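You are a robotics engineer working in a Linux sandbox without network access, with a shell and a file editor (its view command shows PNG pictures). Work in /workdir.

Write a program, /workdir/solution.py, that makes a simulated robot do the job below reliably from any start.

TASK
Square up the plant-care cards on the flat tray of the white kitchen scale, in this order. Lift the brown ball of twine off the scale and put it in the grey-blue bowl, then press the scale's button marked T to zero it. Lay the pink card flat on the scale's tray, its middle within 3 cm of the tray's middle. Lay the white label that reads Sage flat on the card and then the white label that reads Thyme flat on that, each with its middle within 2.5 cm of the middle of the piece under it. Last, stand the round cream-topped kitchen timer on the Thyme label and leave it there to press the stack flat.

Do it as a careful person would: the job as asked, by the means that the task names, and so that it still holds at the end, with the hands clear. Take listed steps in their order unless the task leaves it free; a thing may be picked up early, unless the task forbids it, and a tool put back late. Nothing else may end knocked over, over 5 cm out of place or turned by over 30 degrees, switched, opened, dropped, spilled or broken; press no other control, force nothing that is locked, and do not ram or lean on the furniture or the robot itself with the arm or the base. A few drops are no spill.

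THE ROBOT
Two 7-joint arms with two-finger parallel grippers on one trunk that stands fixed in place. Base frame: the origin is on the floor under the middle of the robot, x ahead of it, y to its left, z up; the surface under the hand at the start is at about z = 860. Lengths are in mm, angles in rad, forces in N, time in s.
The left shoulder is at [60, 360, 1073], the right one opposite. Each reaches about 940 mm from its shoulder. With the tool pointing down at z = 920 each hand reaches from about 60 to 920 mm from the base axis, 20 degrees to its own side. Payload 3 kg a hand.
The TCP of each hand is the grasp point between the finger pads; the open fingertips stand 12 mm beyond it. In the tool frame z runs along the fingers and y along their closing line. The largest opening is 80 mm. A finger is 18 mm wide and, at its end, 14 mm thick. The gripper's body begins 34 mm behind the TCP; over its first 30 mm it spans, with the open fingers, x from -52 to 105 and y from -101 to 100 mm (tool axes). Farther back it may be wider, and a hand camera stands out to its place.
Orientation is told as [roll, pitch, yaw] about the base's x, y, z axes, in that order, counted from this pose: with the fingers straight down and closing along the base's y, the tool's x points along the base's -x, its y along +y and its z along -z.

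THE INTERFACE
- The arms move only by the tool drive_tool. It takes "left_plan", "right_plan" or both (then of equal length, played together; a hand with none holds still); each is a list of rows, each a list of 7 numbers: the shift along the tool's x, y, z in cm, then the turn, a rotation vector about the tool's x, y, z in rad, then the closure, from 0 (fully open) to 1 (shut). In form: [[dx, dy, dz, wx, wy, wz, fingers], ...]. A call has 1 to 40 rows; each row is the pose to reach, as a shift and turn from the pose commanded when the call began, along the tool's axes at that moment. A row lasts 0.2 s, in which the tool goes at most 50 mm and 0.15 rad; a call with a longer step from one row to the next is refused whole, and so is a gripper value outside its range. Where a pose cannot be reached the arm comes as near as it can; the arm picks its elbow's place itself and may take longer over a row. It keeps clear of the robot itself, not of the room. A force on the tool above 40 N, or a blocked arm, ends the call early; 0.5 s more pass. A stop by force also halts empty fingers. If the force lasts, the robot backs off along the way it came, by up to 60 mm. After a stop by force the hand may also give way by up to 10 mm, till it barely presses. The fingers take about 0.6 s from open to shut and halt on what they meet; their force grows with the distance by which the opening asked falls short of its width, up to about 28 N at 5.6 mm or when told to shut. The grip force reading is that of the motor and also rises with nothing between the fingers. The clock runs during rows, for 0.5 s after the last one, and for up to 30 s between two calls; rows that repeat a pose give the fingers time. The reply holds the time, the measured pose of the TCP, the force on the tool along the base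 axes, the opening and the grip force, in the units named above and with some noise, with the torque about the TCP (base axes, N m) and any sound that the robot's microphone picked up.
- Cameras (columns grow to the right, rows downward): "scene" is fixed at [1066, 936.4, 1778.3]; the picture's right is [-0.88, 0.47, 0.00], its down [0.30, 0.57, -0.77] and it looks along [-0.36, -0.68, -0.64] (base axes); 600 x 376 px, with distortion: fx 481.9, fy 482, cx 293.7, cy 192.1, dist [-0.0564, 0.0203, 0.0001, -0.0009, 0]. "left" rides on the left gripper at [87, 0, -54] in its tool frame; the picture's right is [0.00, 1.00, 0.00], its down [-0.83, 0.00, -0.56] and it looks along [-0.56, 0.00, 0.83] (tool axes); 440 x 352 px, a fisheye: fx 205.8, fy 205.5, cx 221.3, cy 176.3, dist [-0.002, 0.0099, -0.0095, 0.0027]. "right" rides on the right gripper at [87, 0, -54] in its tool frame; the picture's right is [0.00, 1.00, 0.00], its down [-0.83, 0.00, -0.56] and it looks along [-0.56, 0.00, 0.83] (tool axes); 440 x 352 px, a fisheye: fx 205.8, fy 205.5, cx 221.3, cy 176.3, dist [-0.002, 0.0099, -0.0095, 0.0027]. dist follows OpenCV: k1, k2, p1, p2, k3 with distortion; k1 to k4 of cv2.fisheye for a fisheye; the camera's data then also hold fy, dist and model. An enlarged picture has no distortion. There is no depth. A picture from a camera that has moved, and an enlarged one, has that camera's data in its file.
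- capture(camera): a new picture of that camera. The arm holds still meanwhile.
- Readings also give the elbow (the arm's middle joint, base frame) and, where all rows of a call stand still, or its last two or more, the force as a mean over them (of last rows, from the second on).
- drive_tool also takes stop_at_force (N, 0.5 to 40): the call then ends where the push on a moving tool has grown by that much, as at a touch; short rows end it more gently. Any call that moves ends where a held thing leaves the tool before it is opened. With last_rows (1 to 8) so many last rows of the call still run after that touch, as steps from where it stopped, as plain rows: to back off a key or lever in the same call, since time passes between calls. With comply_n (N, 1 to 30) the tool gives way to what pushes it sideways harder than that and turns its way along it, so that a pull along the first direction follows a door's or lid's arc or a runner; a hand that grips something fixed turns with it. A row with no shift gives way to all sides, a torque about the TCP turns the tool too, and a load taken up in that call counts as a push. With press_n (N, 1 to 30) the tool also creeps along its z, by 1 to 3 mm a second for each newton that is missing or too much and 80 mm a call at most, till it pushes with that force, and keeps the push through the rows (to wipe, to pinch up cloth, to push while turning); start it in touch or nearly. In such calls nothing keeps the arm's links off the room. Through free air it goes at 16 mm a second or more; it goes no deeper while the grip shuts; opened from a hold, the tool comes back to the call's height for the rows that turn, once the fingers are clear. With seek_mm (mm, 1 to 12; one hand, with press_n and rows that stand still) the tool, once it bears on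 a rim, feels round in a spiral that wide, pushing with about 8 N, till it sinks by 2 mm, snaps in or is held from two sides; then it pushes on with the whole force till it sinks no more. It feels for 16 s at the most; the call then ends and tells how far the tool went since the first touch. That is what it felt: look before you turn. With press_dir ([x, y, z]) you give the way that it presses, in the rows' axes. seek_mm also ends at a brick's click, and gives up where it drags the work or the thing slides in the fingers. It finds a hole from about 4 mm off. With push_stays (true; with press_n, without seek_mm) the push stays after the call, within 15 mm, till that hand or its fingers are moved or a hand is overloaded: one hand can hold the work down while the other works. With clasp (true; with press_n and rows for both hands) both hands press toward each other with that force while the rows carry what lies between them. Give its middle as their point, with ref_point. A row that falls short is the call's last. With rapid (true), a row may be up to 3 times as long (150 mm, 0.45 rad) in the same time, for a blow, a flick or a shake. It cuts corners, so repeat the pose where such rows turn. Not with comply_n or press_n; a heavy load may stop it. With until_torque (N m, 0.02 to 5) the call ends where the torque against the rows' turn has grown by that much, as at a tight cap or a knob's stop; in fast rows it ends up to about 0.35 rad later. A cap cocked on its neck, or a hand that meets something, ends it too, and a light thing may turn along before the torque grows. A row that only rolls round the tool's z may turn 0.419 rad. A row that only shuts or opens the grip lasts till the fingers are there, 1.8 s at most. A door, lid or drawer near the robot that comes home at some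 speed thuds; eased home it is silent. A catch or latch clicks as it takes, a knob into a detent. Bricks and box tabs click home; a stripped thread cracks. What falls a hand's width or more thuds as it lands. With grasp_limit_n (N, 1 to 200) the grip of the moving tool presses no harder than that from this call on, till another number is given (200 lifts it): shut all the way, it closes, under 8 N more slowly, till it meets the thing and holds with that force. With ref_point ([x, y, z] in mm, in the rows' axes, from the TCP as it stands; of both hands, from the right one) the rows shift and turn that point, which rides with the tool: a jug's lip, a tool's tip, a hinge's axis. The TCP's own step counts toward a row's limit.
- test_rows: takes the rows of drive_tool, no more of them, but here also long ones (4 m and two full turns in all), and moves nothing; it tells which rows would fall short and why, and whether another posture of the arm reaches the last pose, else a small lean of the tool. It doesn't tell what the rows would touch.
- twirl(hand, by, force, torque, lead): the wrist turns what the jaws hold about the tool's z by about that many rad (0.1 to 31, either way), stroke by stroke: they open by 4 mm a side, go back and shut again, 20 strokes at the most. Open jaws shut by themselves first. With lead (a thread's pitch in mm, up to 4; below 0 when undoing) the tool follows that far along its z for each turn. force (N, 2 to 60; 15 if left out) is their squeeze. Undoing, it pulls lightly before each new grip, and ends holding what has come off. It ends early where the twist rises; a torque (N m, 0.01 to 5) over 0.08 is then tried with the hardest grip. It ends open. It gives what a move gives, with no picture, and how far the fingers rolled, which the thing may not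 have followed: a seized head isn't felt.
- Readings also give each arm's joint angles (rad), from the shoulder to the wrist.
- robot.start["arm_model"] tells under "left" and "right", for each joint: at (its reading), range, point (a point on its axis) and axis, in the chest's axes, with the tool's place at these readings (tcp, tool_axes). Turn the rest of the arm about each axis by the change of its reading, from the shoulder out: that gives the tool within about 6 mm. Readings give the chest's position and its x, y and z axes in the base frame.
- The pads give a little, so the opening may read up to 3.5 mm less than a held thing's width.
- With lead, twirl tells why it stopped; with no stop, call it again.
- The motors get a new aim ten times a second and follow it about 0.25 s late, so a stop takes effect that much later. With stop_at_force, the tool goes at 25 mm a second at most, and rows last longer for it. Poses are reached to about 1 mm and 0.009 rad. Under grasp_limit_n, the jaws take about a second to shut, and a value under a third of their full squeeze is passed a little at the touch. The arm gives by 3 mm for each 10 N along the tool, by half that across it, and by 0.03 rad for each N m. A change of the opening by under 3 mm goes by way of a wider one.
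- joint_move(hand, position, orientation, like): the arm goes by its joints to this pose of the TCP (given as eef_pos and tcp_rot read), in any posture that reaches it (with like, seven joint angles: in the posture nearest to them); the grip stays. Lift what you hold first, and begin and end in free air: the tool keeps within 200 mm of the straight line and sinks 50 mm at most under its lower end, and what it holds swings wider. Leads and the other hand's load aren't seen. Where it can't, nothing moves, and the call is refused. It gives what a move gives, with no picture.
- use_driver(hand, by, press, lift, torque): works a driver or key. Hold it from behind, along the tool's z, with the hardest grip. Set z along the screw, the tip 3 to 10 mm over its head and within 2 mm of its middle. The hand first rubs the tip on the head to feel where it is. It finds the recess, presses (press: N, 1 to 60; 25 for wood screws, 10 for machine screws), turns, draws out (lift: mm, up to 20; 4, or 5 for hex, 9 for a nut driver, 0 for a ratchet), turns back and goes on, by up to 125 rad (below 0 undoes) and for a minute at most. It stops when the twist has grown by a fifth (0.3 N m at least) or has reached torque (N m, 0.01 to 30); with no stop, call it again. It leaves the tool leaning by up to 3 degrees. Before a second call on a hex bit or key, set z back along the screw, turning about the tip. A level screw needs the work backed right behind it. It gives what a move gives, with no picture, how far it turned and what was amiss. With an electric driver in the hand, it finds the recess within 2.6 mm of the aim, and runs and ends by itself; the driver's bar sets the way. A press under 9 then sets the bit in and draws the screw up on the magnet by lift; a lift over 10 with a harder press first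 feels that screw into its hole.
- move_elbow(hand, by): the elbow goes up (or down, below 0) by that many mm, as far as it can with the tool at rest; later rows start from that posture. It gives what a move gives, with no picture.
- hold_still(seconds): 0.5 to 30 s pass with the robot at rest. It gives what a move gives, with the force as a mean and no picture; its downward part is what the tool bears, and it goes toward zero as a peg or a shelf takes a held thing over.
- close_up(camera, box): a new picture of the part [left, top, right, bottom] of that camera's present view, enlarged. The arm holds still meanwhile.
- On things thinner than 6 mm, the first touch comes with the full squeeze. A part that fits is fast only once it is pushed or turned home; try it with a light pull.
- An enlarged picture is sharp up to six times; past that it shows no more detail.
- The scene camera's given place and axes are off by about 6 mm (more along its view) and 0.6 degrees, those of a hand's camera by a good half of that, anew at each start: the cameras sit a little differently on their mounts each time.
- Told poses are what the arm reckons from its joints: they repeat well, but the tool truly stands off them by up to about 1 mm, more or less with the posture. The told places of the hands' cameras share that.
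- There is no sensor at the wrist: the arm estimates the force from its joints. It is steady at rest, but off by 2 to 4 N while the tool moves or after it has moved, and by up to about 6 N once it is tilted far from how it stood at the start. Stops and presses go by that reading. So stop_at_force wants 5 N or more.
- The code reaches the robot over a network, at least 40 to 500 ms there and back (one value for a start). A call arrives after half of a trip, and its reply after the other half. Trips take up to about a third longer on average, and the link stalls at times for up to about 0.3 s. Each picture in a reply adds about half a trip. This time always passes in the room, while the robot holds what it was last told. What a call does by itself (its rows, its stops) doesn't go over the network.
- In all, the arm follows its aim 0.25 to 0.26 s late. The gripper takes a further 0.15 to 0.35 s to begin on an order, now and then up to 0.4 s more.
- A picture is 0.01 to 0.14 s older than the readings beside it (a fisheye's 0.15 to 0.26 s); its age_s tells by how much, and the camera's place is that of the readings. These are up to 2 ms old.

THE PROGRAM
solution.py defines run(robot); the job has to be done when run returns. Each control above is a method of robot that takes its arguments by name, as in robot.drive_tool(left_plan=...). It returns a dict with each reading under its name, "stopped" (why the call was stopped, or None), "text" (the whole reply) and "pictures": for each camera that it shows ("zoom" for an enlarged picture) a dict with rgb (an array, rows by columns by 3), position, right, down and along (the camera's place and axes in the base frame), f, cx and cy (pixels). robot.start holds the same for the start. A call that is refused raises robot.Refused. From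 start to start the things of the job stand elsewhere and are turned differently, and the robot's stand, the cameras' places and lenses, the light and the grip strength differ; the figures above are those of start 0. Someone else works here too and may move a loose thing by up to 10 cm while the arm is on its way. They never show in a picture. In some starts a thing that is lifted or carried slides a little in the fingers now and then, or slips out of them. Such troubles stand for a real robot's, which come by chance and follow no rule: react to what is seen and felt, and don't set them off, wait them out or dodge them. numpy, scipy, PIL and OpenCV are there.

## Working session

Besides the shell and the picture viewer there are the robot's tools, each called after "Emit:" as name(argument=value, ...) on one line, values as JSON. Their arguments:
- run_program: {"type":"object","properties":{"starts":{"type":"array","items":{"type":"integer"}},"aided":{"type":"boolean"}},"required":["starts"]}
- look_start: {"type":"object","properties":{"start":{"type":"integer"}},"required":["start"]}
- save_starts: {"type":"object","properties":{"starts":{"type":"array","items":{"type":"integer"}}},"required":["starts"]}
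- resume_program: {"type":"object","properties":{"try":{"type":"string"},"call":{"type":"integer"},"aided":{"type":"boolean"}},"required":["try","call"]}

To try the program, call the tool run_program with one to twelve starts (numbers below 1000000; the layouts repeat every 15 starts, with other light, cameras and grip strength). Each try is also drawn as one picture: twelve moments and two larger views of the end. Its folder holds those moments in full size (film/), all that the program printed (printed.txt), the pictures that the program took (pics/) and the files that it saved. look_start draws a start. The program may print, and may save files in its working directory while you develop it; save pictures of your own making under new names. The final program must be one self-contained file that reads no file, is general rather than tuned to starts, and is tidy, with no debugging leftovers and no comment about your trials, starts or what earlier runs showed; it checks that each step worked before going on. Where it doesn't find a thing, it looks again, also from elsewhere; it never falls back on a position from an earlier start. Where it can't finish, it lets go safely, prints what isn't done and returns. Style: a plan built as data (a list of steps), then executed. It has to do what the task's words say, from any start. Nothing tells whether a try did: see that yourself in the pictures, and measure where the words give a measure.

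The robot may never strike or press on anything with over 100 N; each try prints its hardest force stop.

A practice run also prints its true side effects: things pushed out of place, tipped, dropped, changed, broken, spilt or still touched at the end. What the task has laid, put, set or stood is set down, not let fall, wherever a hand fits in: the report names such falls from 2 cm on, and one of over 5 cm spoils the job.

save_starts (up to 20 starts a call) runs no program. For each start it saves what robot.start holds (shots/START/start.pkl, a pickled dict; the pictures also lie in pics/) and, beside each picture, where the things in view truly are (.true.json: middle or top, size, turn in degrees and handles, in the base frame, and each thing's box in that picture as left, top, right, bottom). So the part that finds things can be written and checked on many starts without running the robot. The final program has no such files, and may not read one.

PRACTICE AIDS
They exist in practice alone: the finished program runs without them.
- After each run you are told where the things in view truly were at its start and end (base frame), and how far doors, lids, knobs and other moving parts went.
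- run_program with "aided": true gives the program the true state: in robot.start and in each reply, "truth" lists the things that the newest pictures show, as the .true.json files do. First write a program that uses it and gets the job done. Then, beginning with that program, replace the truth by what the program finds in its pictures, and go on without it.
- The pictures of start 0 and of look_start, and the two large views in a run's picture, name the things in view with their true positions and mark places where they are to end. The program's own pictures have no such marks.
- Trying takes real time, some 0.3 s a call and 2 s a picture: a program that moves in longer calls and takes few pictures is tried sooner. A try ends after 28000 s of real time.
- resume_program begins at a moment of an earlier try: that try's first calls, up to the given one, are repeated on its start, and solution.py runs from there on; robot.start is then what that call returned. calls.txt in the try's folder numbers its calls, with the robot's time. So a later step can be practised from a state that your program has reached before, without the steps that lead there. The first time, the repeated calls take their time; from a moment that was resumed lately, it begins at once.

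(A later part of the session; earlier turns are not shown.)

```bash
cd /workdir && cat src/c_arm.py src/d_scene.py
```

```text
# ---------------------------------------------------------------- the arms

FINGERTIP = 12.3
CLEAR = TABLE + 115
WRIST_BACK, WRIST_ASIDE, WRIST_REACH = 207.0, 88.0, 708.0
WRIST_ROLL = {"left": (-3.6, 2.06), "right": (-2.06, 3.6)}
DOWNWARD = np.diag([-1.0, 1.0, -1.0])
UP = np.array([0.0, 0.0, 1.0])


class Trouble(Exception):
    """Something did not go as planned; the step may be tried again."""


@dataclass
class Load:
    """What a hand holds, the least opening that shows it, and the way it came."""
    name: str
    narrowest: float
    way: list


def facing(yaw=0.0, pitch=0.0, roll=0.0):
    """Tool axes: fingers down at no pitch or roll, the camera behind them as seen along yaw."""
    return Rotation.from_euler("xyz", [roll, pitch, yaw]).as_matrix() @ DOWNWARD


def heading(yaw):
    return np.array([np.cos(yaw), np.sin(yaw)])


def apart(first, second):
    return np.linalg.norm(np.asarray(first)[:2] - np.asarray(second)[:2])


def between(first, second, step, turn=0.12):
    """Tool poses from the first (left out) to the second, one for each row."""
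    (start, axes), (end, end_axes) = first, second
    spin = Rotation.from_matrix(axes.T @ end_axes).as_rotvec()
    count = int(np.ceil(max(1, np.linalg.norm(end - start) / step, np.linalg.norm(spin) / turn)))
    return [(start + (end - start) * share, axes @ Rotation.from_rotvec(spin * share).as_matrix())
            for share in np.arange(1, count + 1) / count]


class Arm:
    """One arm, with its gripper and its camera."""

    def __init__(self, robot, hand):
        self.robot, self.hand, self.reply = robot, hand, robot.start
        self.side = 1 if hand == "left" else -1
        self.shoulder = np.add(robot.start["chest position"], robot.start["arm_model"][hand]["point"][1])
        self.closure = 0.0
        self.load = None
        self.mount = np.zeros(6)

    def reading(self, name):
        return np.array(self.reply[f"{self.hand}_{name}"])

    @property
    def position(self):
        return self.reading("eef_pos")

    @property
    def axes(self):
        roll, pitch, yaw = self.reading("tcp_rot")
        return facing(yaw, pitch, roll)

    @property
    def pose(self):
        return self.position, self.axes

    def azimuth(self, xy):
        return np.arctan2(xy[1] - self.shoulder[1], xy[0] - self.shoulder[0])

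    def unwound(self, yaw, xy):
        """The same yaw, counted within the wrist's travel at that place."""
        middle = self.azimuth(xy) + np.mean(WRIST_ROLL[self.hand])
        return middle + wrap(yaw - middle)

    def nearest_yaw(self, yaw, xy):
        return np.clip(self.unwound(yaw, xy), *(self.azimuth(xy) + WRIST_ROLL[self.hand]))

    def overreach(self, position, axes):
        """How far beyond the arm's reach a pose lies; below zero if within it."""
        along, outward = axes[:, 2], np.r_[heading(self.azimuth(position)), 0]
        aside = outward - along * (outward @ along)
        wrist = position - WRIST_BACK * along - WRIST_ASIDE * aside / np.linalg.norm(aside)
        return np.linalg.norm(wrist - self.shoulder) - WRIST_REACH

    def pointing(self, *positions):
        """Axes that head away from the shoulder and lean no more than these places need."""
        for pitch in np.arange(0, -0.7, -0.02):
            axes = facing(self.azimuth(positions[0]), pitch)
            if all(self.overreach(position, axes) < 0 for position in positions):
                break
        return axes

    def rows(self, poses):
        position, axes = self.pose
        return [[*map(float, axes.T @ (place - position) / 10),
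                 *map(float, Rotation.from_matrix(axes.T @ turn).as_rotvec()), self.closure]
                for place, turn in poses]

    def drive(self, poses, **options):
        """Plays the poses as rows, and tells whether the motion was stopped."""
        while poses:
            count = next((k for k, row in enumerate(self.rows(poses[:40]))
                          if np.linalg.norm(row[3:6]) > 2.8), 40)
            plan = {f"{self.hand}_plan": self.rows(poses[:count])}
            self.reply = self.robot.drive_tool(**plan, **options)
            if self.load and self.reading("finger_gap") < self.load.narrowest:
                name, self.load = self.load.name, None
                raise Trouble(f"the {name} slipped out of the fingers")
            if self.reply["stopped"]:
                return True
            poses = poses[count:]
        return False

    def follow(self, waypoints, step=35.0, turn=0.12, **options):
        """Moves through the poses in straight lines."""
        poses = [self.pose]
        for waypoint in waypoints:
            poses += between(poses[-1], waypoint, step, turn)
        if self.drive(poses[1:] + poses[-1:], **options):
            raise Trouble(f"the {self.hand} hand was stopped on its way")

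    def move(self, position, axes=None, **options):
        self.follow([(position, self.axes if axes is None else axes)], **options)

    def settle(self, position, axes):
        """Takes out what is left of the error after a longer move."""
        for _ in range(2):
            if np.linalg.norm(self.position - position) > 0.6:
                self.move(position, axes)

    def travel(self, position, axes):
        """Goes to a pose over the top of everything, turning the way that the wrist allows."""
        start, start_axes = self.pose
        lifted, above = (level(place[:2], max(place[2], CLEAR)) for place in (start, position))
        yaws = [self.unwound(np.arctan2(-turn[0, 1], turn[1, 1]), place)
                for place, turn in ((start, start_axes), (position, axes))]
        waypoints = [(lifted, start_axes), (above, axes), (position, axes)]
        if abs(yaws[1] - yaws[0]) > 2.5:
            waypoints.insert(1, ((lifted + above) / 2, facing(np.mean(yaws))))
        self.follow(waypoints)

    def swing(self, position, axes, like):
        """Goes to a pose by the joints, into the posture nearest to the given one."""
        angles = Rotation.from_matrix(axes @ DOWNWARD).as_euler("xyz")
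        self.reply = self.robot.joint_move(hand=self.hand, position=position.tolist(),
                                           orientation=angles.tolist(), like=list(map(float, like)))
        if self.reply["stopped"]:
            raise Trouble(f"the {self.hand} arm was stopped as it turned over")

    def feel(self, lowest, force=6.0, step=1.0):
        """Sinks gently to a height, and tells whether it touched something on the way."""
        goal = level(self.position[:2], lowest), self.axes
        return self.drive(between(self.pose, goal, step), stop_at_force=force)

    def touch(self, expected, sooner=5.0):
        """Sinks until it bears on something, which must be at about the expected height."""
        if self.position[2] > expected + sooner + 3 and self.feel(expected + sooner, 9.0, 4.0):
            raise Trouble(f"something is in the way under the {self.hand} hand")
        if not self.feel(expected - 10):
            raise Trouble(f"the {self.hand} hand found nothing to bear on")

    def preset(self, gap):
        """Sets the opening that the fingers take with the next move."""
        self.closure, self.load = 1 - gap / 80, None

    def release(self, gap):
        self.preset(gap)
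        self.drive([self.pose] * 4)

    def grip(self, name, narrowest, widest, force=200.0):
        """Shuts the fingers on a thing and checks its width."""
        self.preset(0)
        self.drive([self.pose] * 5, grasp_limit_n=force)
        if not narrowest < self.reading("finger_gap") < widest:
            raise Trouble(f"the fingers missed the {name}")
        self.load = Load(name, narrowest, [self.pose])

    def carry(self, waypoints):
        """Moves slowly, so that a load that slips is neither flung nor dragged far."""
        self.follow(waypoints, step=8, turn=0.06)
        self.load.way += waypoints

    def put_back(self):
        """Returns the load to where it was taken."""
        origin, *way = self.load.way
        self.follow(way[::-1], step=8, turn=0.06)
        self.feel(origin[0][2] - 5, step=2)

    def picture(self):
        return self.robot.capture(camera=self.hand)["pictures"][self.hand]

    def view(self):
        return View(self.picture(), self.mount)

    def zoom(self, view, points):
        """An enlarged view of the part of a picture just taken that shows the points."""
        pixels, _ = view.project(points)
        size = np.array(view.rgb.shape[1::-1])
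        low = pixels.min(axis=0).clip(0, size - 40)
        box = np.r_[low, pixels.max(axis=0).clip(low + 40, size)].astype(int).tolist()
        return View(self.robot.close_up(camera=self.hand, box=box)["pictures"]["zoom"], self.mount)


# ---------------------------------------------------------------- finding things

@dataclass
class Thing:
    """A thing's shape, the hand that deals with it, and how it is looked at."""
    kind: str
    hand: str
    look_height: float
    least_score: float


THINGS = {
    "scale": Thing("scale", "right", 200, 0.7),
    "ball": Thing("ball", "left", 135, 0.6),
    "bowl": Thing("bowl", "left", 185, 0.6),
    "card": Thing("card", "right", 130, 0.6),
    "Sage": Thing("label", "left", 115, 0.6),
    "Thyme": Thing("label", "left", 115, 0.6),
    "timer": Thing("timer", "right", 135, 0.55),
}
# The left hand's viewpoints, as x, y, height over the table, yaw, pitch and roll;
# the right hand takes their mirror images.
VIEWPOINTS = [(580, 260, 290, 0, 0, 0), (670, 260, 200, -1, 0, 0), (670, 260, 200, 1, 0, 0),
              (600, 220, 150, 0, 0.35, 0), (640, 200, 220, 0, 0, -0.35), (750, 210, 250, 0, -0.25, 0)]
VIEWPOINT_SHIFTS = [(0, 0, 0), (60, 90, 20), (40, -20, 50)]
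PARKED = np.array([500.0, 400.0, TABLE + 220])
BOWL_FLOOR = TABLE + 4


class Lost(Exception):
    """A thing is nowhere to be seen."""


def same_place(first, second):
    return apart(first.xy, second.xy) < 12 and abs(first.base - second.base) < 10


class Scene:
    """The two arms and what their cameras have found on the table."""

    def __init__(self, robot):
        self.robot = robot
        self.arms = {hand: Arm(robot, hand) for hand in ("left", "right")}
        self.known = {}
        self.views, self.surveyed, self.surveys = [], {}, 0

    def park(self, arm):
        place = PARKED * [1, arm.side, 1]
        if np.linalg.norm(arm.position - place) > 20:
            arm.travel(place, facing())

    def take(self, hand):
        """That arm, with the other one out of its way."""
        self.park(self.arms["right" if hand == "left" else "left"])
        return self.arms[hand]

    def survey(self):
        """Looks over the table from several viewpoints, which differ from time to time."""
        shift = VIEWPOINT_SHIFTS[self.surveys % len(VIEWPOINT_SHIFTS)]
        self.surveys += 1
        self.views, self.surveyed = [], {}
        for hand in self.arms:
            arm = self.take(hand)
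            pictures = []
            for x, y, height, yaw, pitch, roll in VIEWPOINTS:
                position = np.add([x, y, TABLE + height], shift) * [1, arm.side, 1]
                arm.travel(position, facing(arm.side * yaw, pitch, arm.side * roll))
                pictures.append(arm.picture())
            if not arm.mount.any():
                mount = calibrate(pictures, (680, arm.side * 240))
                arm.mount = arm.mount if mount is None else mount
            self.views += [(hand, View(picture, arm.mount)) for picture in pictures]

    def on_scale(self, xy, margin=0.0):
        scale = self.known.get("scale")
        return scale is not None and bool(np.all(
            np.abs(scale.to_local(xy)) < np.array([SCALE_LENGTH, SCALE_WIDTH]) / 2 + margin))

    def sightings(self, view, kind, centre, half, least=0.35):
        """Where a view seems to show such a thing, on the table or on the scale."""
        found = [pose for pose in spot(view, kind, TABLE, centre, half, least)
                 if kind == "scale" or not self.on_scale(pose.xy)]
        scale = self.known.get("scale")
        if scale and kind not in ("scale", "bowl") and apart(scale.xy, centre) < half + SCALE_LENGTH / 2:
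            found += [pose for pose in spot(view, kind, TRAY, scale.xy, SCALE_LENGTH / 2, least)
                      if self.on_scale(pose.xy)]
        return sorted(found, key=lambda pose: -pose.score)

    def leads(self, thing):
        """Where the last survey showed such a thing, scored by how well its views agree."""
        if thing.kind not in self.surveyed:
            poses = [pose for hand, view in self.views if hand == thing.hand or self.surveys > 1
                     for pose in self.sightings(view, thing.kind, (720, self.arms[hand].side * 220), 330)]
            self.surveyed[thing.kind] = [replace(pose, score=pose.score + sum(
                2 * other.score ** 3 for other in poses if same_place(pose, other))) for pose in poses]
        return self.surveyed[thing.kind]

    def inspect(self, name, lead):
        """Looks closely at a place: the thing's pose if it is there, and the wide view."""
        thing = THINGS[name]
        shape, arm = SHAPES[thing.kind], self.take(thing.hand)
        position = level(lead.xy, lead.base + thing.look_height)
        arm.travel(position, arm.pointing(position))
        view = arm.view()
        around = lead.xy + circle(shape.radius + 22)[0]
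        close = arm.zoom(view, np.r_[level(around, lead.base), level(around, lead.base + shape.height)])
        for pose in spot(close, thing.kind, lead.base, lead.xy, 20, thing.least_score):
            if self.identify(name, close, pose):
                return pose, view
        return None, view

    @staticmethod
    def identify(name, view, pose):
        """Checks a label's word, and turns the scale's pose so that it agrees with its button."""
        if name == "scale":
            for pose.yaw in (wrap(pose.yaw, np.pi), wrap(pose.yaw, np.pi) + np.pi):
                if spot(view, "button", TRAY, pose.to_base(BUTTON), 10, 0.7):
                    return True
            return False
        return name not in WORDS or read_label(view, pose) == name

    def hunt(self, name, first):
        """Inspects the likeliest places one by one, until the thing is seen at one."""
        thing = THINGS[name]
        visited, fresh = [], []
        for _ in range(5):
            leads = [first] if first and not visited else [
                lead for lead in fresh + self.leads(thing)
                if not any(same_place(lead, seen) for seen in visited)]
            if not leads:
                break
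            visited.append(max(leads, key=lambda lead: lead.score))
            pose, view = self.inspect(name, visited[-1])
            if pose:
                return pose
            fresh += [replace(lead, score=10 * lead.score ** 3)
                      for lead in self.sightings(view, thing.kind, visited[-1].xy, 170)]
        return None

    def find(self, name):
        """A thing's present pose, from a close look: where it was, or else anywhere."""
        pose = self.hunt(name, self.known.get(name))
        for _ in VIEWPOINT_SHIFTS[1:]:
            if pose is None:
                self.survey()
                self.recheck("scale")
                pose = self.hunt(name, None)
        if pose is None:
            raise Lost(f"the {name} cannot be found")
        self.known[name] = pose
        return pose

    def recheck(self, name):
        """Brings a known pose up to date, if the thing still shows near it."""
        if name in self.known:
            pose, view = self.inspect(name, self.known[name])
            near = [] if pose else self.sightings(view, THINGS[name].kind, self.known[name].xy, 110, 0.6)
            pose = self.inspect(name, near[0])[0] if near else pose
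            self.known[name] = pose or self.known[name]

    def table_edge(self, y):
        """The table's front edge at y, as a pose that heads onto the table."""
        arm = self.take("right")
        guess = np.array([self.known["scale"].xy[0] - SCALE_LENGTH / 2, y])
        for reach in (90, 50, 50, 90):
            arm.travel(level(guess + [97, 0], TABLE + 150), facing())
            edge = front_edge(arm.view(), guess, 100, reach)
            if edge and apart(edge.xy, guess) < 5:
                return edge
            guess = edge.xy if edge else guess - [40, 0]
        raise Trouble("the table's edge cannot be found")

    def clearance(self, xy, yaw):
        """The level gap between the gripper's body, when it is low, and the tall things."""
        gaps = [np.inf]
        for name, radius in (("bowl", BOWL_RADIUS + 2), ("timer", TIMER_RADIUS)):
            if name in self.known:
                local = Pose(np.asarray(xy), yaw).to_local(self.known[name].xy)
                for low, high in (((-26, -101), (26, 101)), ((-105, -40), (52, 40))):
                    gaps.append(np.linalg.norm(local - local.clip(low, high)) - radius)
        return min(gaps)
```

```bash
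cd /workdir && cat src/a_view.py src/b_find.py; cat dev/log.py; cat dev/build.sh
```

```text
"""Squares up the plant-care cards on the kitchen scale.

Lengths are in mm and angles in rad, in the robot's base frame. Things are found by
fitting their outlines to pictures from the hand cameras. PLAN, at the end, lists the
steps; each is checked, and tried again from a fresh look where it did not work.
"""
from contextlib import suppress
from dataclasses import dataclass, replace
from typing import Callable

import cv2
import numpy as np
from scipy.optimize import least_squares
from scipy.spatial.transform import Rotation

TABLE = 860.0


# ---------------------------------------------------------------- pictures

class View:
    """A hand-camera picture whose camera pose is corrected for its mount."""

    def __init__(self, picture, mount=np.zeros(6)):
        self.picture = picture
        axes = np.array([picture[k] for k in ("right", "down", "along")], float).T
        self.position = np.array(picture["position"], float) + axes @ mount[:3]
        self.axes = axes @ Rotation.from_rotvec(mount[3:]).as_matrix()
        self.focal = np.array([picture["f"], picture.get("fy", picture["f"])])
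        self.centre = np.array([picture["cx"], picture["cy"]])
        self.fisheye = picture.get("model") == "fisheye"
        self.rgb = np.asarray(picture["rgb"], np.float32)

    def project(self, points):
        """Pixels of base-frame points, and which are in view above the fingers."""
        local = (np.asarray(points, float) - self.position) @ self.axes
        flat, depth = local[..., :2], local[..., 2]
        radius = np.linalg.norm(flat, axis=-1) + 1e-9
        angle = np.arctan2(radius, depth)
        if self.fisheye:
            bend = np.polyval([*self.picture["dist"][::-1], 1.0], angle ** 2)
            scale = angle * bend / radius
        else:
            scale = 1.0 / np.maximum(depth, 1e-3)
        pixels = self.centre + self.focal * flat * scale[..., None]
        inside = np.all((pixels > 1) & (pixels < np.array(self.rgb.shape[1::-1]) - 2), axis=-1)
        return pixels, inside & (angle < 1.03) & (local[..., 1] < 0.26 * depth)

    def sample(self, points):
        """Colours at a 2-D array of points, and which of them are seen."""
        pixels, seen = self.project(points)
        pixels = pixels.clip(-1e4, 1e4).astype(np.float32)
        colours = cv2.remap(self.rgb, pixels[..., 0], pixels[..., 1], cv2.INTER_LINEAR,
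                            borderMode=cv2.BORDER_REPLICATE)
        return colours, seen


def level(xy, z):
    xy = np.asarray(xy, float)
    return np.concatenate([xy, np.full(xy.shape[:-1] + (1,), z)], axis=-1)


def grid(centre, half, z, step):
    """Points of a level square; rows run along x and columns along y."""
    offsets = np.arange(-half, half + step / 2, step)
    return level(np.stack(np.meshgrid(offsets, offsets, indexing="ij"), axis=-1) + centre, z)


def track(first, second, row, col, half=10, reach=14):
    """The cell of the second top-down map that shows the first one's (row, col)."""
    margin = half + reach
    patch = first[row - half:row + half + 1, col - half:col + half + 1]
    area = second[row - margin:row + margin + 1, col - margin:col + margin + 1]
    score = cv2.matchTemplate(area, patch, cv2.TM_CCOEFF_NORMED)
    i, j = np.unravel_index(score.argmax(), score.shape)
    if score[i, j] < 0.7 or not (1 < i < 2 * reach - 1 and 1 < j < 2 * reach - 1):
        return None
    around = score[i - 2:i + 3, j - 2:j + 3].copy()
    around[1:4, 1:4] = -1
    if score[i, j] - around.max() < 0.025:
        return None
    shift = [0.5 * (a - c) / (a - 2 * b + c - 1e-9)
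             for a, b, c in (score[i - 1:i + 2, j], score[i, j - 1:j + 2])]
    return row + i - reach + shift[0], col + j - reach + shift[1]


def calibrate(pictures, centre):
    """The mount error of a hand camera that makes its views of the table agree."""
    step = 1.5
    points = grid(centre, 330, TABLE, step)
    views = [View(picture) for picture in pictures]
    maps, usable = [], []
    for view in views:
        colours, seen = view.sample(points)
        light = np.log(colours.sum(axis=-1) + 30)
        maps.append(cv2.GaussianBlur(light, (0, 0), 0.8) - cv2.GaussianBlur(light, (0, 0), 4))
        seen = cv2.erode(seen.astype(np.uint8), np.ones((21, 21)))
        usable.append(np.pad(seen[25:-25, 25:-25], 25))
    rays, used = [], []
    for home in range(len(views)):
        corners = cv2.goodFeaturesToTrack(maps[home], 200, 0.002, 8, mask=usable[home], blockSize=7)
        for col, row in [] if corners is None else corners[:, 0].astype(int):
            cells = [track(maps[home], other, row, col) if seen[row, col] else None
                     for other, seen in zip(maps, usable)]
            if sum(cell is not None for cell in cells) >= 3:
                used.append([cell is not None for cell in cells])
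                spots = [points[0, 0] + step * np.r_[cell or (row, col), 0] for cell in cells]
                rays.append([(spot - v.position) @ v.axes for spot, v in zip(spots, views)])
    if len(rays) < 15:
        return None
    rays, used = np.array(rays), np.array(used)
    share = (used / used.sum(axis=1, keepdims=True))[..., None]
    axes = np.array([view.axes for view in views])
    places = np.array([view.position for view in views])
    spread = np.array([4, 4, 5, 0.006, 0.006, 0.006])

    def centred(values):
        return (values - (values * share).sum(axis=1, keepdims=True)) * used[..., None]

    def misfit(x):
        shift, turn = np.split(x * spread, 2)
        origins = places + axes @ shift
        along = np.einsum("kij,nkj->nki", axes @ Rotation.from_rotvec(turn).as_matrix(), rays)
        slope = along[..., :2] / along[..., 2:]
        apart = centred(origins[:, :2] + slope * (TABLE + 1 - origins[:, 2:]))
        slope = centred(slope)
        height = -(apart * slope).sum(axis=(1, 2)) / (slope ** 2).sum(axis=(1, 2))
        left_over = (apart + slope * height[:, None, None])[used]
        return np.r_[left_over.ravel(), 0.15 * height, 0.5 * x]

    x = np.zeros(6)
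    for tolerance in (2.0, 0.7, 0.3):
        x = least_squares(misfit, x, loss="cauchy", f_scale=tolerance).x
    return x * spread


# ---------------------------------------------------------------- the things

CARD_LENGTH, CARD_WIDTH, CARD_THICK = 127.0, 76.0, 1.0
LABEL_LENGTH, LABEL_THICK, HEAD_WIDTH, HEAD_DEPTH, STEM_WIDTH = 105.0, 2.0, 62.0, 38.0, 12.0
SCALE_LENGTH, SCALE_WIDTH, SCALE_HEIGHT = 220.0, 170.0, 18.0
TRAY_MIDDLE, BUTTON = (18.0, 0.0), (-86.0, -55.0)
BALL_RADIUS, BOWL_RADIUS, BOWL_HEIGHT = 37.0, 84.0, 61.0
TIMER_RADIUS, TIMER_HEIGHT = 31.0, 62.0
TRAY = TABLE + SCALE_HEIGHT


def turned(vectors, angle):
    c, s = np.cos(angle), np.sin(angle)
    return np.asarray(vectors, float) @ np.array([[c, s], [-s, c]])


def wrap(angle, period=2 * np.pi):
    return (angle + period / 2) % period - period / 2


@dataclass
class Pose:
    """Where a thing is: its middle, its heading and the height that it rests on."""
    xy: np.ndarray
    yaw: float = 0.0
    base: float = TABLE
    score: float = 0.0

    def to_base(self, local):
        return self.xy + turned(local, self.yaw)

    def to_local(self, xy):
        return turned(np.asarray(xy) - self.xy, -self.yaw)


def polygon(corners, spacing=2.5):
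    """Points along a counter-clockwise polygon and their outward normals."""
    points, normals = [], []
    for a, b in zip(np.array(corners), np.roll(corners, -1, axis=0)):
        length = np.linalg.norm(b - a)
        count = max(1, round(length / spacing))
        points += [a + (b - a) * (k + 0.5) / count for k in range(count)]
        normals += [turned(b - a, -np.pi / 2) / length] * count
    return np.array(points), np.array(normals)


def rectangle(length, width, cut=0.0):
    x, y = length / 2, width / 2
    corners = [(x, cut - y), (x, y - cut), (x - cut, y), (cut - x, y),
               (-x, y - cut), (-x, cut - y), (cut - x, -y), (x - cut, -y)]
    return polygon(corners if cut else corners[::2])


def circle(radius, count=90):
    angles = np.arange(count) * 2 * np.pi / count
    normals = np.c_[np.cos(angles), np.sin(angles)]
    return radius * normals, normals


def tee():
    """A plant label, with its head toward +x."""
    end, head, stem = LABEL_LENGTH / 2, HEAD_WIDTH / 2, STEM_WIDTH / 2
    neck = end - HEAD_DEPTH
    return polygon([(end, -head), (end, head), (neck, head), (neck, stem),
                    (-end, stem), (-end, -stem), (neck, -stem), (neck, -head)])


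@dataclass
class Shape:
    """An outline, some way above the thing's foot, across which a colour measure drops.

    A tall round thing has layers, (height, radius) pairs; its outline is their silhouette.
    The slack is how far an edge may lie from the outline and still count as fitting it.
    """
    outline: tuple
    height: float
    tone: tuple
    contrast: float
    period: float = 0.0
    layers: tuple = ()
    slack: float = 2.0

    @property
    def radius(self):
        return np.linalg.norm(self.outline[0], axis=1).max()

    def measure(self, colours):
        return np.log(colours + 12) @ np.array(self.tone, np.float32)

    def rim(self, pose, view):
        """Level offsets of the outline from the thing's middle, and its normals."""
        points, normals = (turned(v, pose.yaw) for v in self.outline)
        if self.layers:
            heights, radii = np.array(self.layers).T
            above = view.position[2] - pose.base
            scale = (above - self.height) / (above - heights)
            middles = np.outer(scale - 1, pose.xy - view.position[:2])
            outermost = (normals @ middles.T + scale * radii).argmax(axis=1)
            points = middles[outermost] + (scale * radii)[outermost, None] * normals
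        return points, normals


BALL_LAYERS = ((1, 21), (5, 27), (12, 33), (24, 36), (36, 37), (50, 36.5), (60, 34), (67, 30), (71, 24))
CAP_LAYERS = ((49, 31), (52, 31), (58, 29), (61, 24))
BOWL_LAYERS = ((2, 75), (BOWL_HEIGHT, BOWL_RADIUS))
SHAPES = {
    "scale": Shape(rectangle(SCALE_LENGTH - 2, SCALE_WIDTH - 2, 9), SCALE_HEIGHT, (1, 0, 0), 0.08, np.pi),
    "button": Shape(circle(9.0, 40), 3.0, (-1, 0, 0), 0.1),
    "card": Shape(rectangle(CARD_LENGTH, CARD_WIDTH), CARD_THICK, (1, -1, 0), 0.08, np.pi),
    "label": Shape(tee(), LABEL_THICK, (0.5, 0.5, 0), 0.07, 2 * np.pi),
    "ball": Shape(circle(BALL_RADIUS), BALL_RADIUS, (0.6, 0, -1), 0.06, layers=BALL_LAYERS, slack=5.0),
    "bowl": Shape(circle(BOWL_RADIUS, 160), BOWL_HEIGHT, (0, -1, 0), 0.04, layers=BOWL_LAYERS, slack=2.5),
    "timer": Shape(circle(TIMER_RADIUS), TIMER_HEIGHT - 12, (0.1, 0.9, -1), 0.04, layers=CAP_LAYERS),
}


def search(view, shape, base, centre, half, count=4):
    """The places in a square where the picture's edges best follow the shape's outline."""
    step = 2.0
    points = grid(centre, half + shape.radius + 6, base + shape.height, step)
    colours, seen = view.sample(points)
    slopes = np.gradient(cv2.GaussianBlur(shape.measure(colours), (0, 0), 1.2))
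    slopes = slopes / (np.hypot(*slopes) + shape.contrast / 2) * seen
    size = int(1.5 * shape.radius / step if shape.layers else shape.radius / step) + 2
    best, heading = np.full(seen.shape, -1.0), np.zeros(seen.shape)
    for yaw in np.arange(0, max(shape.period, 1e-6), 4.0 / shape.radius):
        offsets, normals = shape.rim(Pose(np.array(centre), yaw, base), view)
        cells = np.rint(offsets / step).astype(int).clip(-size, size) + size
        kernel = np.zeros((2 * size + 1, 2 * size + 1, 2), np.float32)
        np.add.at(kernel, tuple(cells.T), -normals / len(cells))
        score = sum(cv2.filter2D(slopes[k].astype(np.float32), -1, kernel[..., k].copy(),
                                 borderType=cv2.BORDER_CONSTANT) for k in (0, 1))
        heading[score > best] = yaw
        best = np.maximum(best, score)
    best[np.abs(points[..., :2] - centre).max(axis=-1) > half] = -1
    poses = []
    for _ in range(count):
        cell = np.unravel_index(best.argmax(), best.shape)
        if best[cell] < 0.15:
            break
        poses.append(Pose(points[cell][:2].copy(), heading[cell], base, best[cell]))
        best[np.linalg.norm(points - points[cell], axis=-1) < 0.5 * shape.radius] = -1
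    return poses


def refine(view, shape, pose):
    """Fits the outline to the picture's edges; the score is the share of it that fits."""
    pose = Pose(pose.xy.copy(), pose.yaw, pose.base)
    pixel = np.linalg.norm(level(pose.xy, pose.base) - view.position) / view.focal[0]
    blur = int(np.clip(6 * pixel, 4, 12))
    for reach in shape.slack * np.array([4.0, 2.5, 1.5]):
        arms, normals = shape.rim(pose, view)
        offsets = 0.25 * np.arange(-4 * reach - blur, 4 * reach + blur + 1)
        spots = pose.xy + arms[:, None] + offsets[:, None] * normals[:, None]
        colours, seen = view.sample(level(spots, pose.base + shape.height))
        profile = cv2.GaussianBlur(shape.measure(colours), (9, 1), 2.0)
        drop = profile[:, :-2 * blur] - profile[:, 2 * blur:]
        offset = offsets[blur:-blur][drop.argmax(axis=1)]
        edged = seen.all(axis=1) & (drop.max(axis=1) > shape.contrast)
        if edged.sum() < 8:
            return pose
        spin = (arms[:, 0] * normals[:, 1] - arms[:, 1] * normals[:, 0]) / shape.radius
        model = np.c_[normals, spin if shape.period else np.ones(len(spin))]
        fit = least_squares(lambda x: np.r_[(model @ x - offset)[edged], 0.1 * x], np.zeros(3),
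                            loss="cauchy", f_scale=reach / 5).x
        pose.xy += fit[:2]
        pose.yaw += fit[2] / shape.radius * bool(shape.period)
    pose.score = np.mean(edged & (np.abs(model @ fit - offset) < shape.slack))
    return pose


def patch(view, pose, xs, ys, height):
    """Colours on a grid in the thing's own frame."""
    spots = pose.to_base(np.stack(np.meshgrid(xs, ys, indexing="ij"), axis=-1))
    return view.sample(level(spots, pose.base + height))


def looks_right(kind, view, pose):
    """Tells a thing from others of its outline by the colours inside it."""
    shape = SHAPES[kind]
    if kind == "card":
        colours, seen = view.sample(level(pose.to_base(0.9 * shape.outline[0])[None], pose.base))
    elif kind == "label":
        colours, seen = patch(view, pose, np.arange(20.0, 48), np.arange(-24.0, 25), shape.height)
    else:
        span = np.linspace(-0.4, 0.4, 25) * shape.radius
        top = shape.layers[-1][0] if kind == "timer" else shape.height
        colours, seen = patch(view, pose, span, span, top)
    if seen.mean() < 0.4:
        return False
    red, green, blue = np.log(np.median(colours[seen], axis=0) + 5)
    light = colours[seen].sum(axis=-1)
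    evenness = np.percentile(light, 2) / np.median(light)
    return {
        "scale": abs(red - blue) < 0.35 or red - blue > 0.5,
        "button": True,
        "card": red - green > 0.25 and blue > green - 0.05,
        "label": abs(red - green) < 0.22 and evenness < 0.9,
        "ball": red - blue > 0.45 and red > green,
        "bowl": True,
        "timer": red - blue > 0.0 and -0.08 < red - green < 0.25 and evenness > 0.75,
    }[kind]


def spot(view, kind, base, centre, half, least):
    """All poses in a square at which this view shows such a thing, the best first."""
    shape = SHAPES[kind]
    tiles = int(np.ceil(half / 90)) if shape.layers else 1
    middles = grid(centre, half - half / tiles, 0, 2 * half / tiles)[..., :2].reshape(-1, 2)
    rough = [pose for middle in middles for pose in search(view, shape, base, middle, half / tiles)]
    rough.sort(key=lambda pose: -pose.score)
    poses = sorted((refine(view, shape, pose) for pose in rough[:10]), key=lambda pose: -pose.score)
    found = []
    for pose in poses:
        distinct = all(np.linalg.norm(pose.xy - other.xy) > 0.7 * shape.radius for other in found)
        if pose.score >= least and distinct and looks_right(kind, view, pose):
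            found.append(pose)
    return found


WORDS = {
    "Sage": """
        ................................................
        .....####.###...................................
        ....##.....##...................................
        ...####.........................................
        ....#####........###.####...###..###....###.###.
        .....######.....##....###..###...###...###..###.
        .......#####...###...###...##....###..###..###..
        .........####..##....###..###....###..#####.....
        ..#.......###.###....###..###...###...###.......
        ..##.....###...###..####..####..###...###.......
        ..########......####.###...####.###....#####....
        ................................###.............
        .........................##....###..............
        ..........................#######...............""",
    "Thyme": """
        ................................................
        ................................................
        .............##.................................
        ...#########.##.................................
        ......##.....##.................................
        ......##.....######..##...#..#######.##...##.##.
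        .....###....###..##..###..#..##..##..##..##..##.
        .....##.....##...##...##.#..###..##..##..##.....
        .....##.....##...##...###...##..###..##..##.....
        ....####....##..###....#....##..##..###...###...
        ......................#.........................
        ...................###..........................
        ................................................
        ................................................""",
}


def read_label(view, pose):
    """The word that a label's head shows, or None."""
    colours, _ = patch(view, pose, np.arange(47.5, 20.5, -0.25), np.arange(27, -27, -0.25), LABEL_THICK)
    ink = -cv2.GaussianBlur(colours.sum(axis=-1), (0, 0), 2.0)
    likeness = {}
    for word, drawing in WORDS.items():
        glyphs = np.array([[c == "#" for c in row] for row in drawing.split()], np.float32)
        glyphs = cv2.GaussianBlur(cv2.resize(glyphs, None, fx=4, fy=6), (0, 0), 1.5)
        likeness[word] = cv2.matchTemplate(ink, glyphs, cv2.TM_CCOEFF_NORMED).max()
    second, best = sorted(likeness, key=likeness.get)
    return best if likeness[best] > max(0.55, likeness[second] + 0.15) else None


def front_edge(view, centre, half_width, reach):
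    """The table's front edge near a point: a pose on it that heads onto the table."""
    best = None
    along, across = np.arange(-half_width, half_width, 2.0), np.arange(-reach, reach, 0.5)
    for yaw in np.arange(-0.2, 0.201, 0.005):
        frame = Pose(np.array(centre, float), yaw)
        colours, seen = patch(view, frame, across, along, 0.0)
        blueness = np.log((colours[..., 2] + 12) / (colours[..., 0] + 12))
        rise = (np.clip(blueness[6:] - blueness[:-6], -0.4, 0.4) * (seen[6:] & seen[:-6])).mean(axis=1)
        if best is None or rise.max() > best.score:
            best = Pose(frame.to_base([across[rise.argmax() + 3], 0]), yaw, score=rise.max())
    return best if best.score > 0.08 else None


# dev only
np.set_printoptions(precision=1,suppress=True,linewidth=220)
import time as _t, builtins
_f=open('log.txt','w')
def log(*a): builtins.print(*a,file=_f,flush=True)
def print(*a):
    log(*a)
    if not str(a[0]).startswith('Done'): builtins.print(*a)
def _wrap(cls,name,show):
    f=getattr(cls,name)
    def g(self,*a,**k):
        t=_t.process_time()
        try: r=f(self,*a,**k)
        except Exception as e:
            log('   !',name,repr(e)[:200]); raise
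        s=show(self,r,a,k)
        if s: log('   ',name,s,f'cpu {_t.process_time()-t:.1f}')
        return r
    setattr(cls,name,g)
_P=lambda p: p and f'({p.xy[0]:.1f},{p.xy[1]:.1f}) yaw {np.degrees(p.yaw):.1f} base {p.base:.0f} s {p.score:.2f}'
_wrap(Scene,'inspect',lambda s,r,a,k:f"{a[0]} lead {_P(a[1])} -> {_P(r[0])} t {s.arms[THINGS[a[0]].hand].reply['t']}")
_wrap(Scene,'table_edge',lambda s,r,a,k:_P(r))
_wrap(Scene,'survey',lambda s,r,a,k:str([(m.mount*[1,1,1,1e3,1e3,1e3]) for m in s.arms.values()]))
_wrap(Job,'stroke',lambda s,r,a,k:f"{a} F {s.arms['right'].reading('wrist_force')}")
_wrap(Job,'label_way',lambda s,r,a,k:str([p for p,_ in r]).replace('array',''))
_wrap(Job,'label_grip',lambda s,r,a,k:str(r))
_wrap(Arm,'grip',lambda s,r,a,k:f"{a[0]} gap {s.reading('finger_gap')} f {s.reading('finger_force')} at {s.position} t {s.reply['t']}")
_wrap(Arm,'touch',lambda s,r,a,k:f"exp {a[0]:.1f} at {s.position} gap {s.reading('finger_gap')} t {s.reply['t']}")
_wrap(Arm,'swing',lambda s,r,a,k:f"{s.position} {np.round(s.reading('joint angles'),2).tolist()}")
_drive=Arm.drive
def drive(self,poses,**k):
    try: return _drive(self,poses,**k)
    finally:
        r=self.reply; err=np.linalg.norm(self.position-poses[-1][0]); ang=np.linalg.norm(Rotation.from_matrix(self.axes.T@poses[-1][1]).as_rotvec())
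        heard=[l for l in r['text'].split('\n') if 'heard' in l]
        if (r['stopped'] and 'as much as was asked' not in r['stopped']) or (r['stopped'] and k.get('stop_at_force',0)>8) or (not r['stopped'] and (err>3 or ang>.02)) or heard:
            log('    drive',self.hand,'t',r['t'],self.position,'goal',poses[-1][0],f'ang {ang:.3f}','gap',self.reading('finger_gap'),'F',self.reading('wrist_force'),(r['stopped'] or '')[:150],heard)
Arm.drive=drive
_refine=refine
def refine(view,shape,pose):
    r=_refine(view,shape,pose)
    if __import__('sys')._getframe(1).f_code.co_name=='ball_to_bowl': log('    bowl under ball',_P(r))
    return r
_run=run
def run(robot):
    t=_t.time()
    try: _run(robot)
    finally: log('real',round(_t.time()-t),'cpu',round(_t.process_time()))
#!/bin/bash
cd /workdir; cat src/*.py > solution.py; [ "$1" = final ] || cat dev/log.py $@ >> solution.py; python3 -m pyflakes solution.py 2>/dev/null; (cd /tmp; python3 -c "import runpy; runpy.run_path(\"/workdir/solution.py\")"); wc -l solution.py
```

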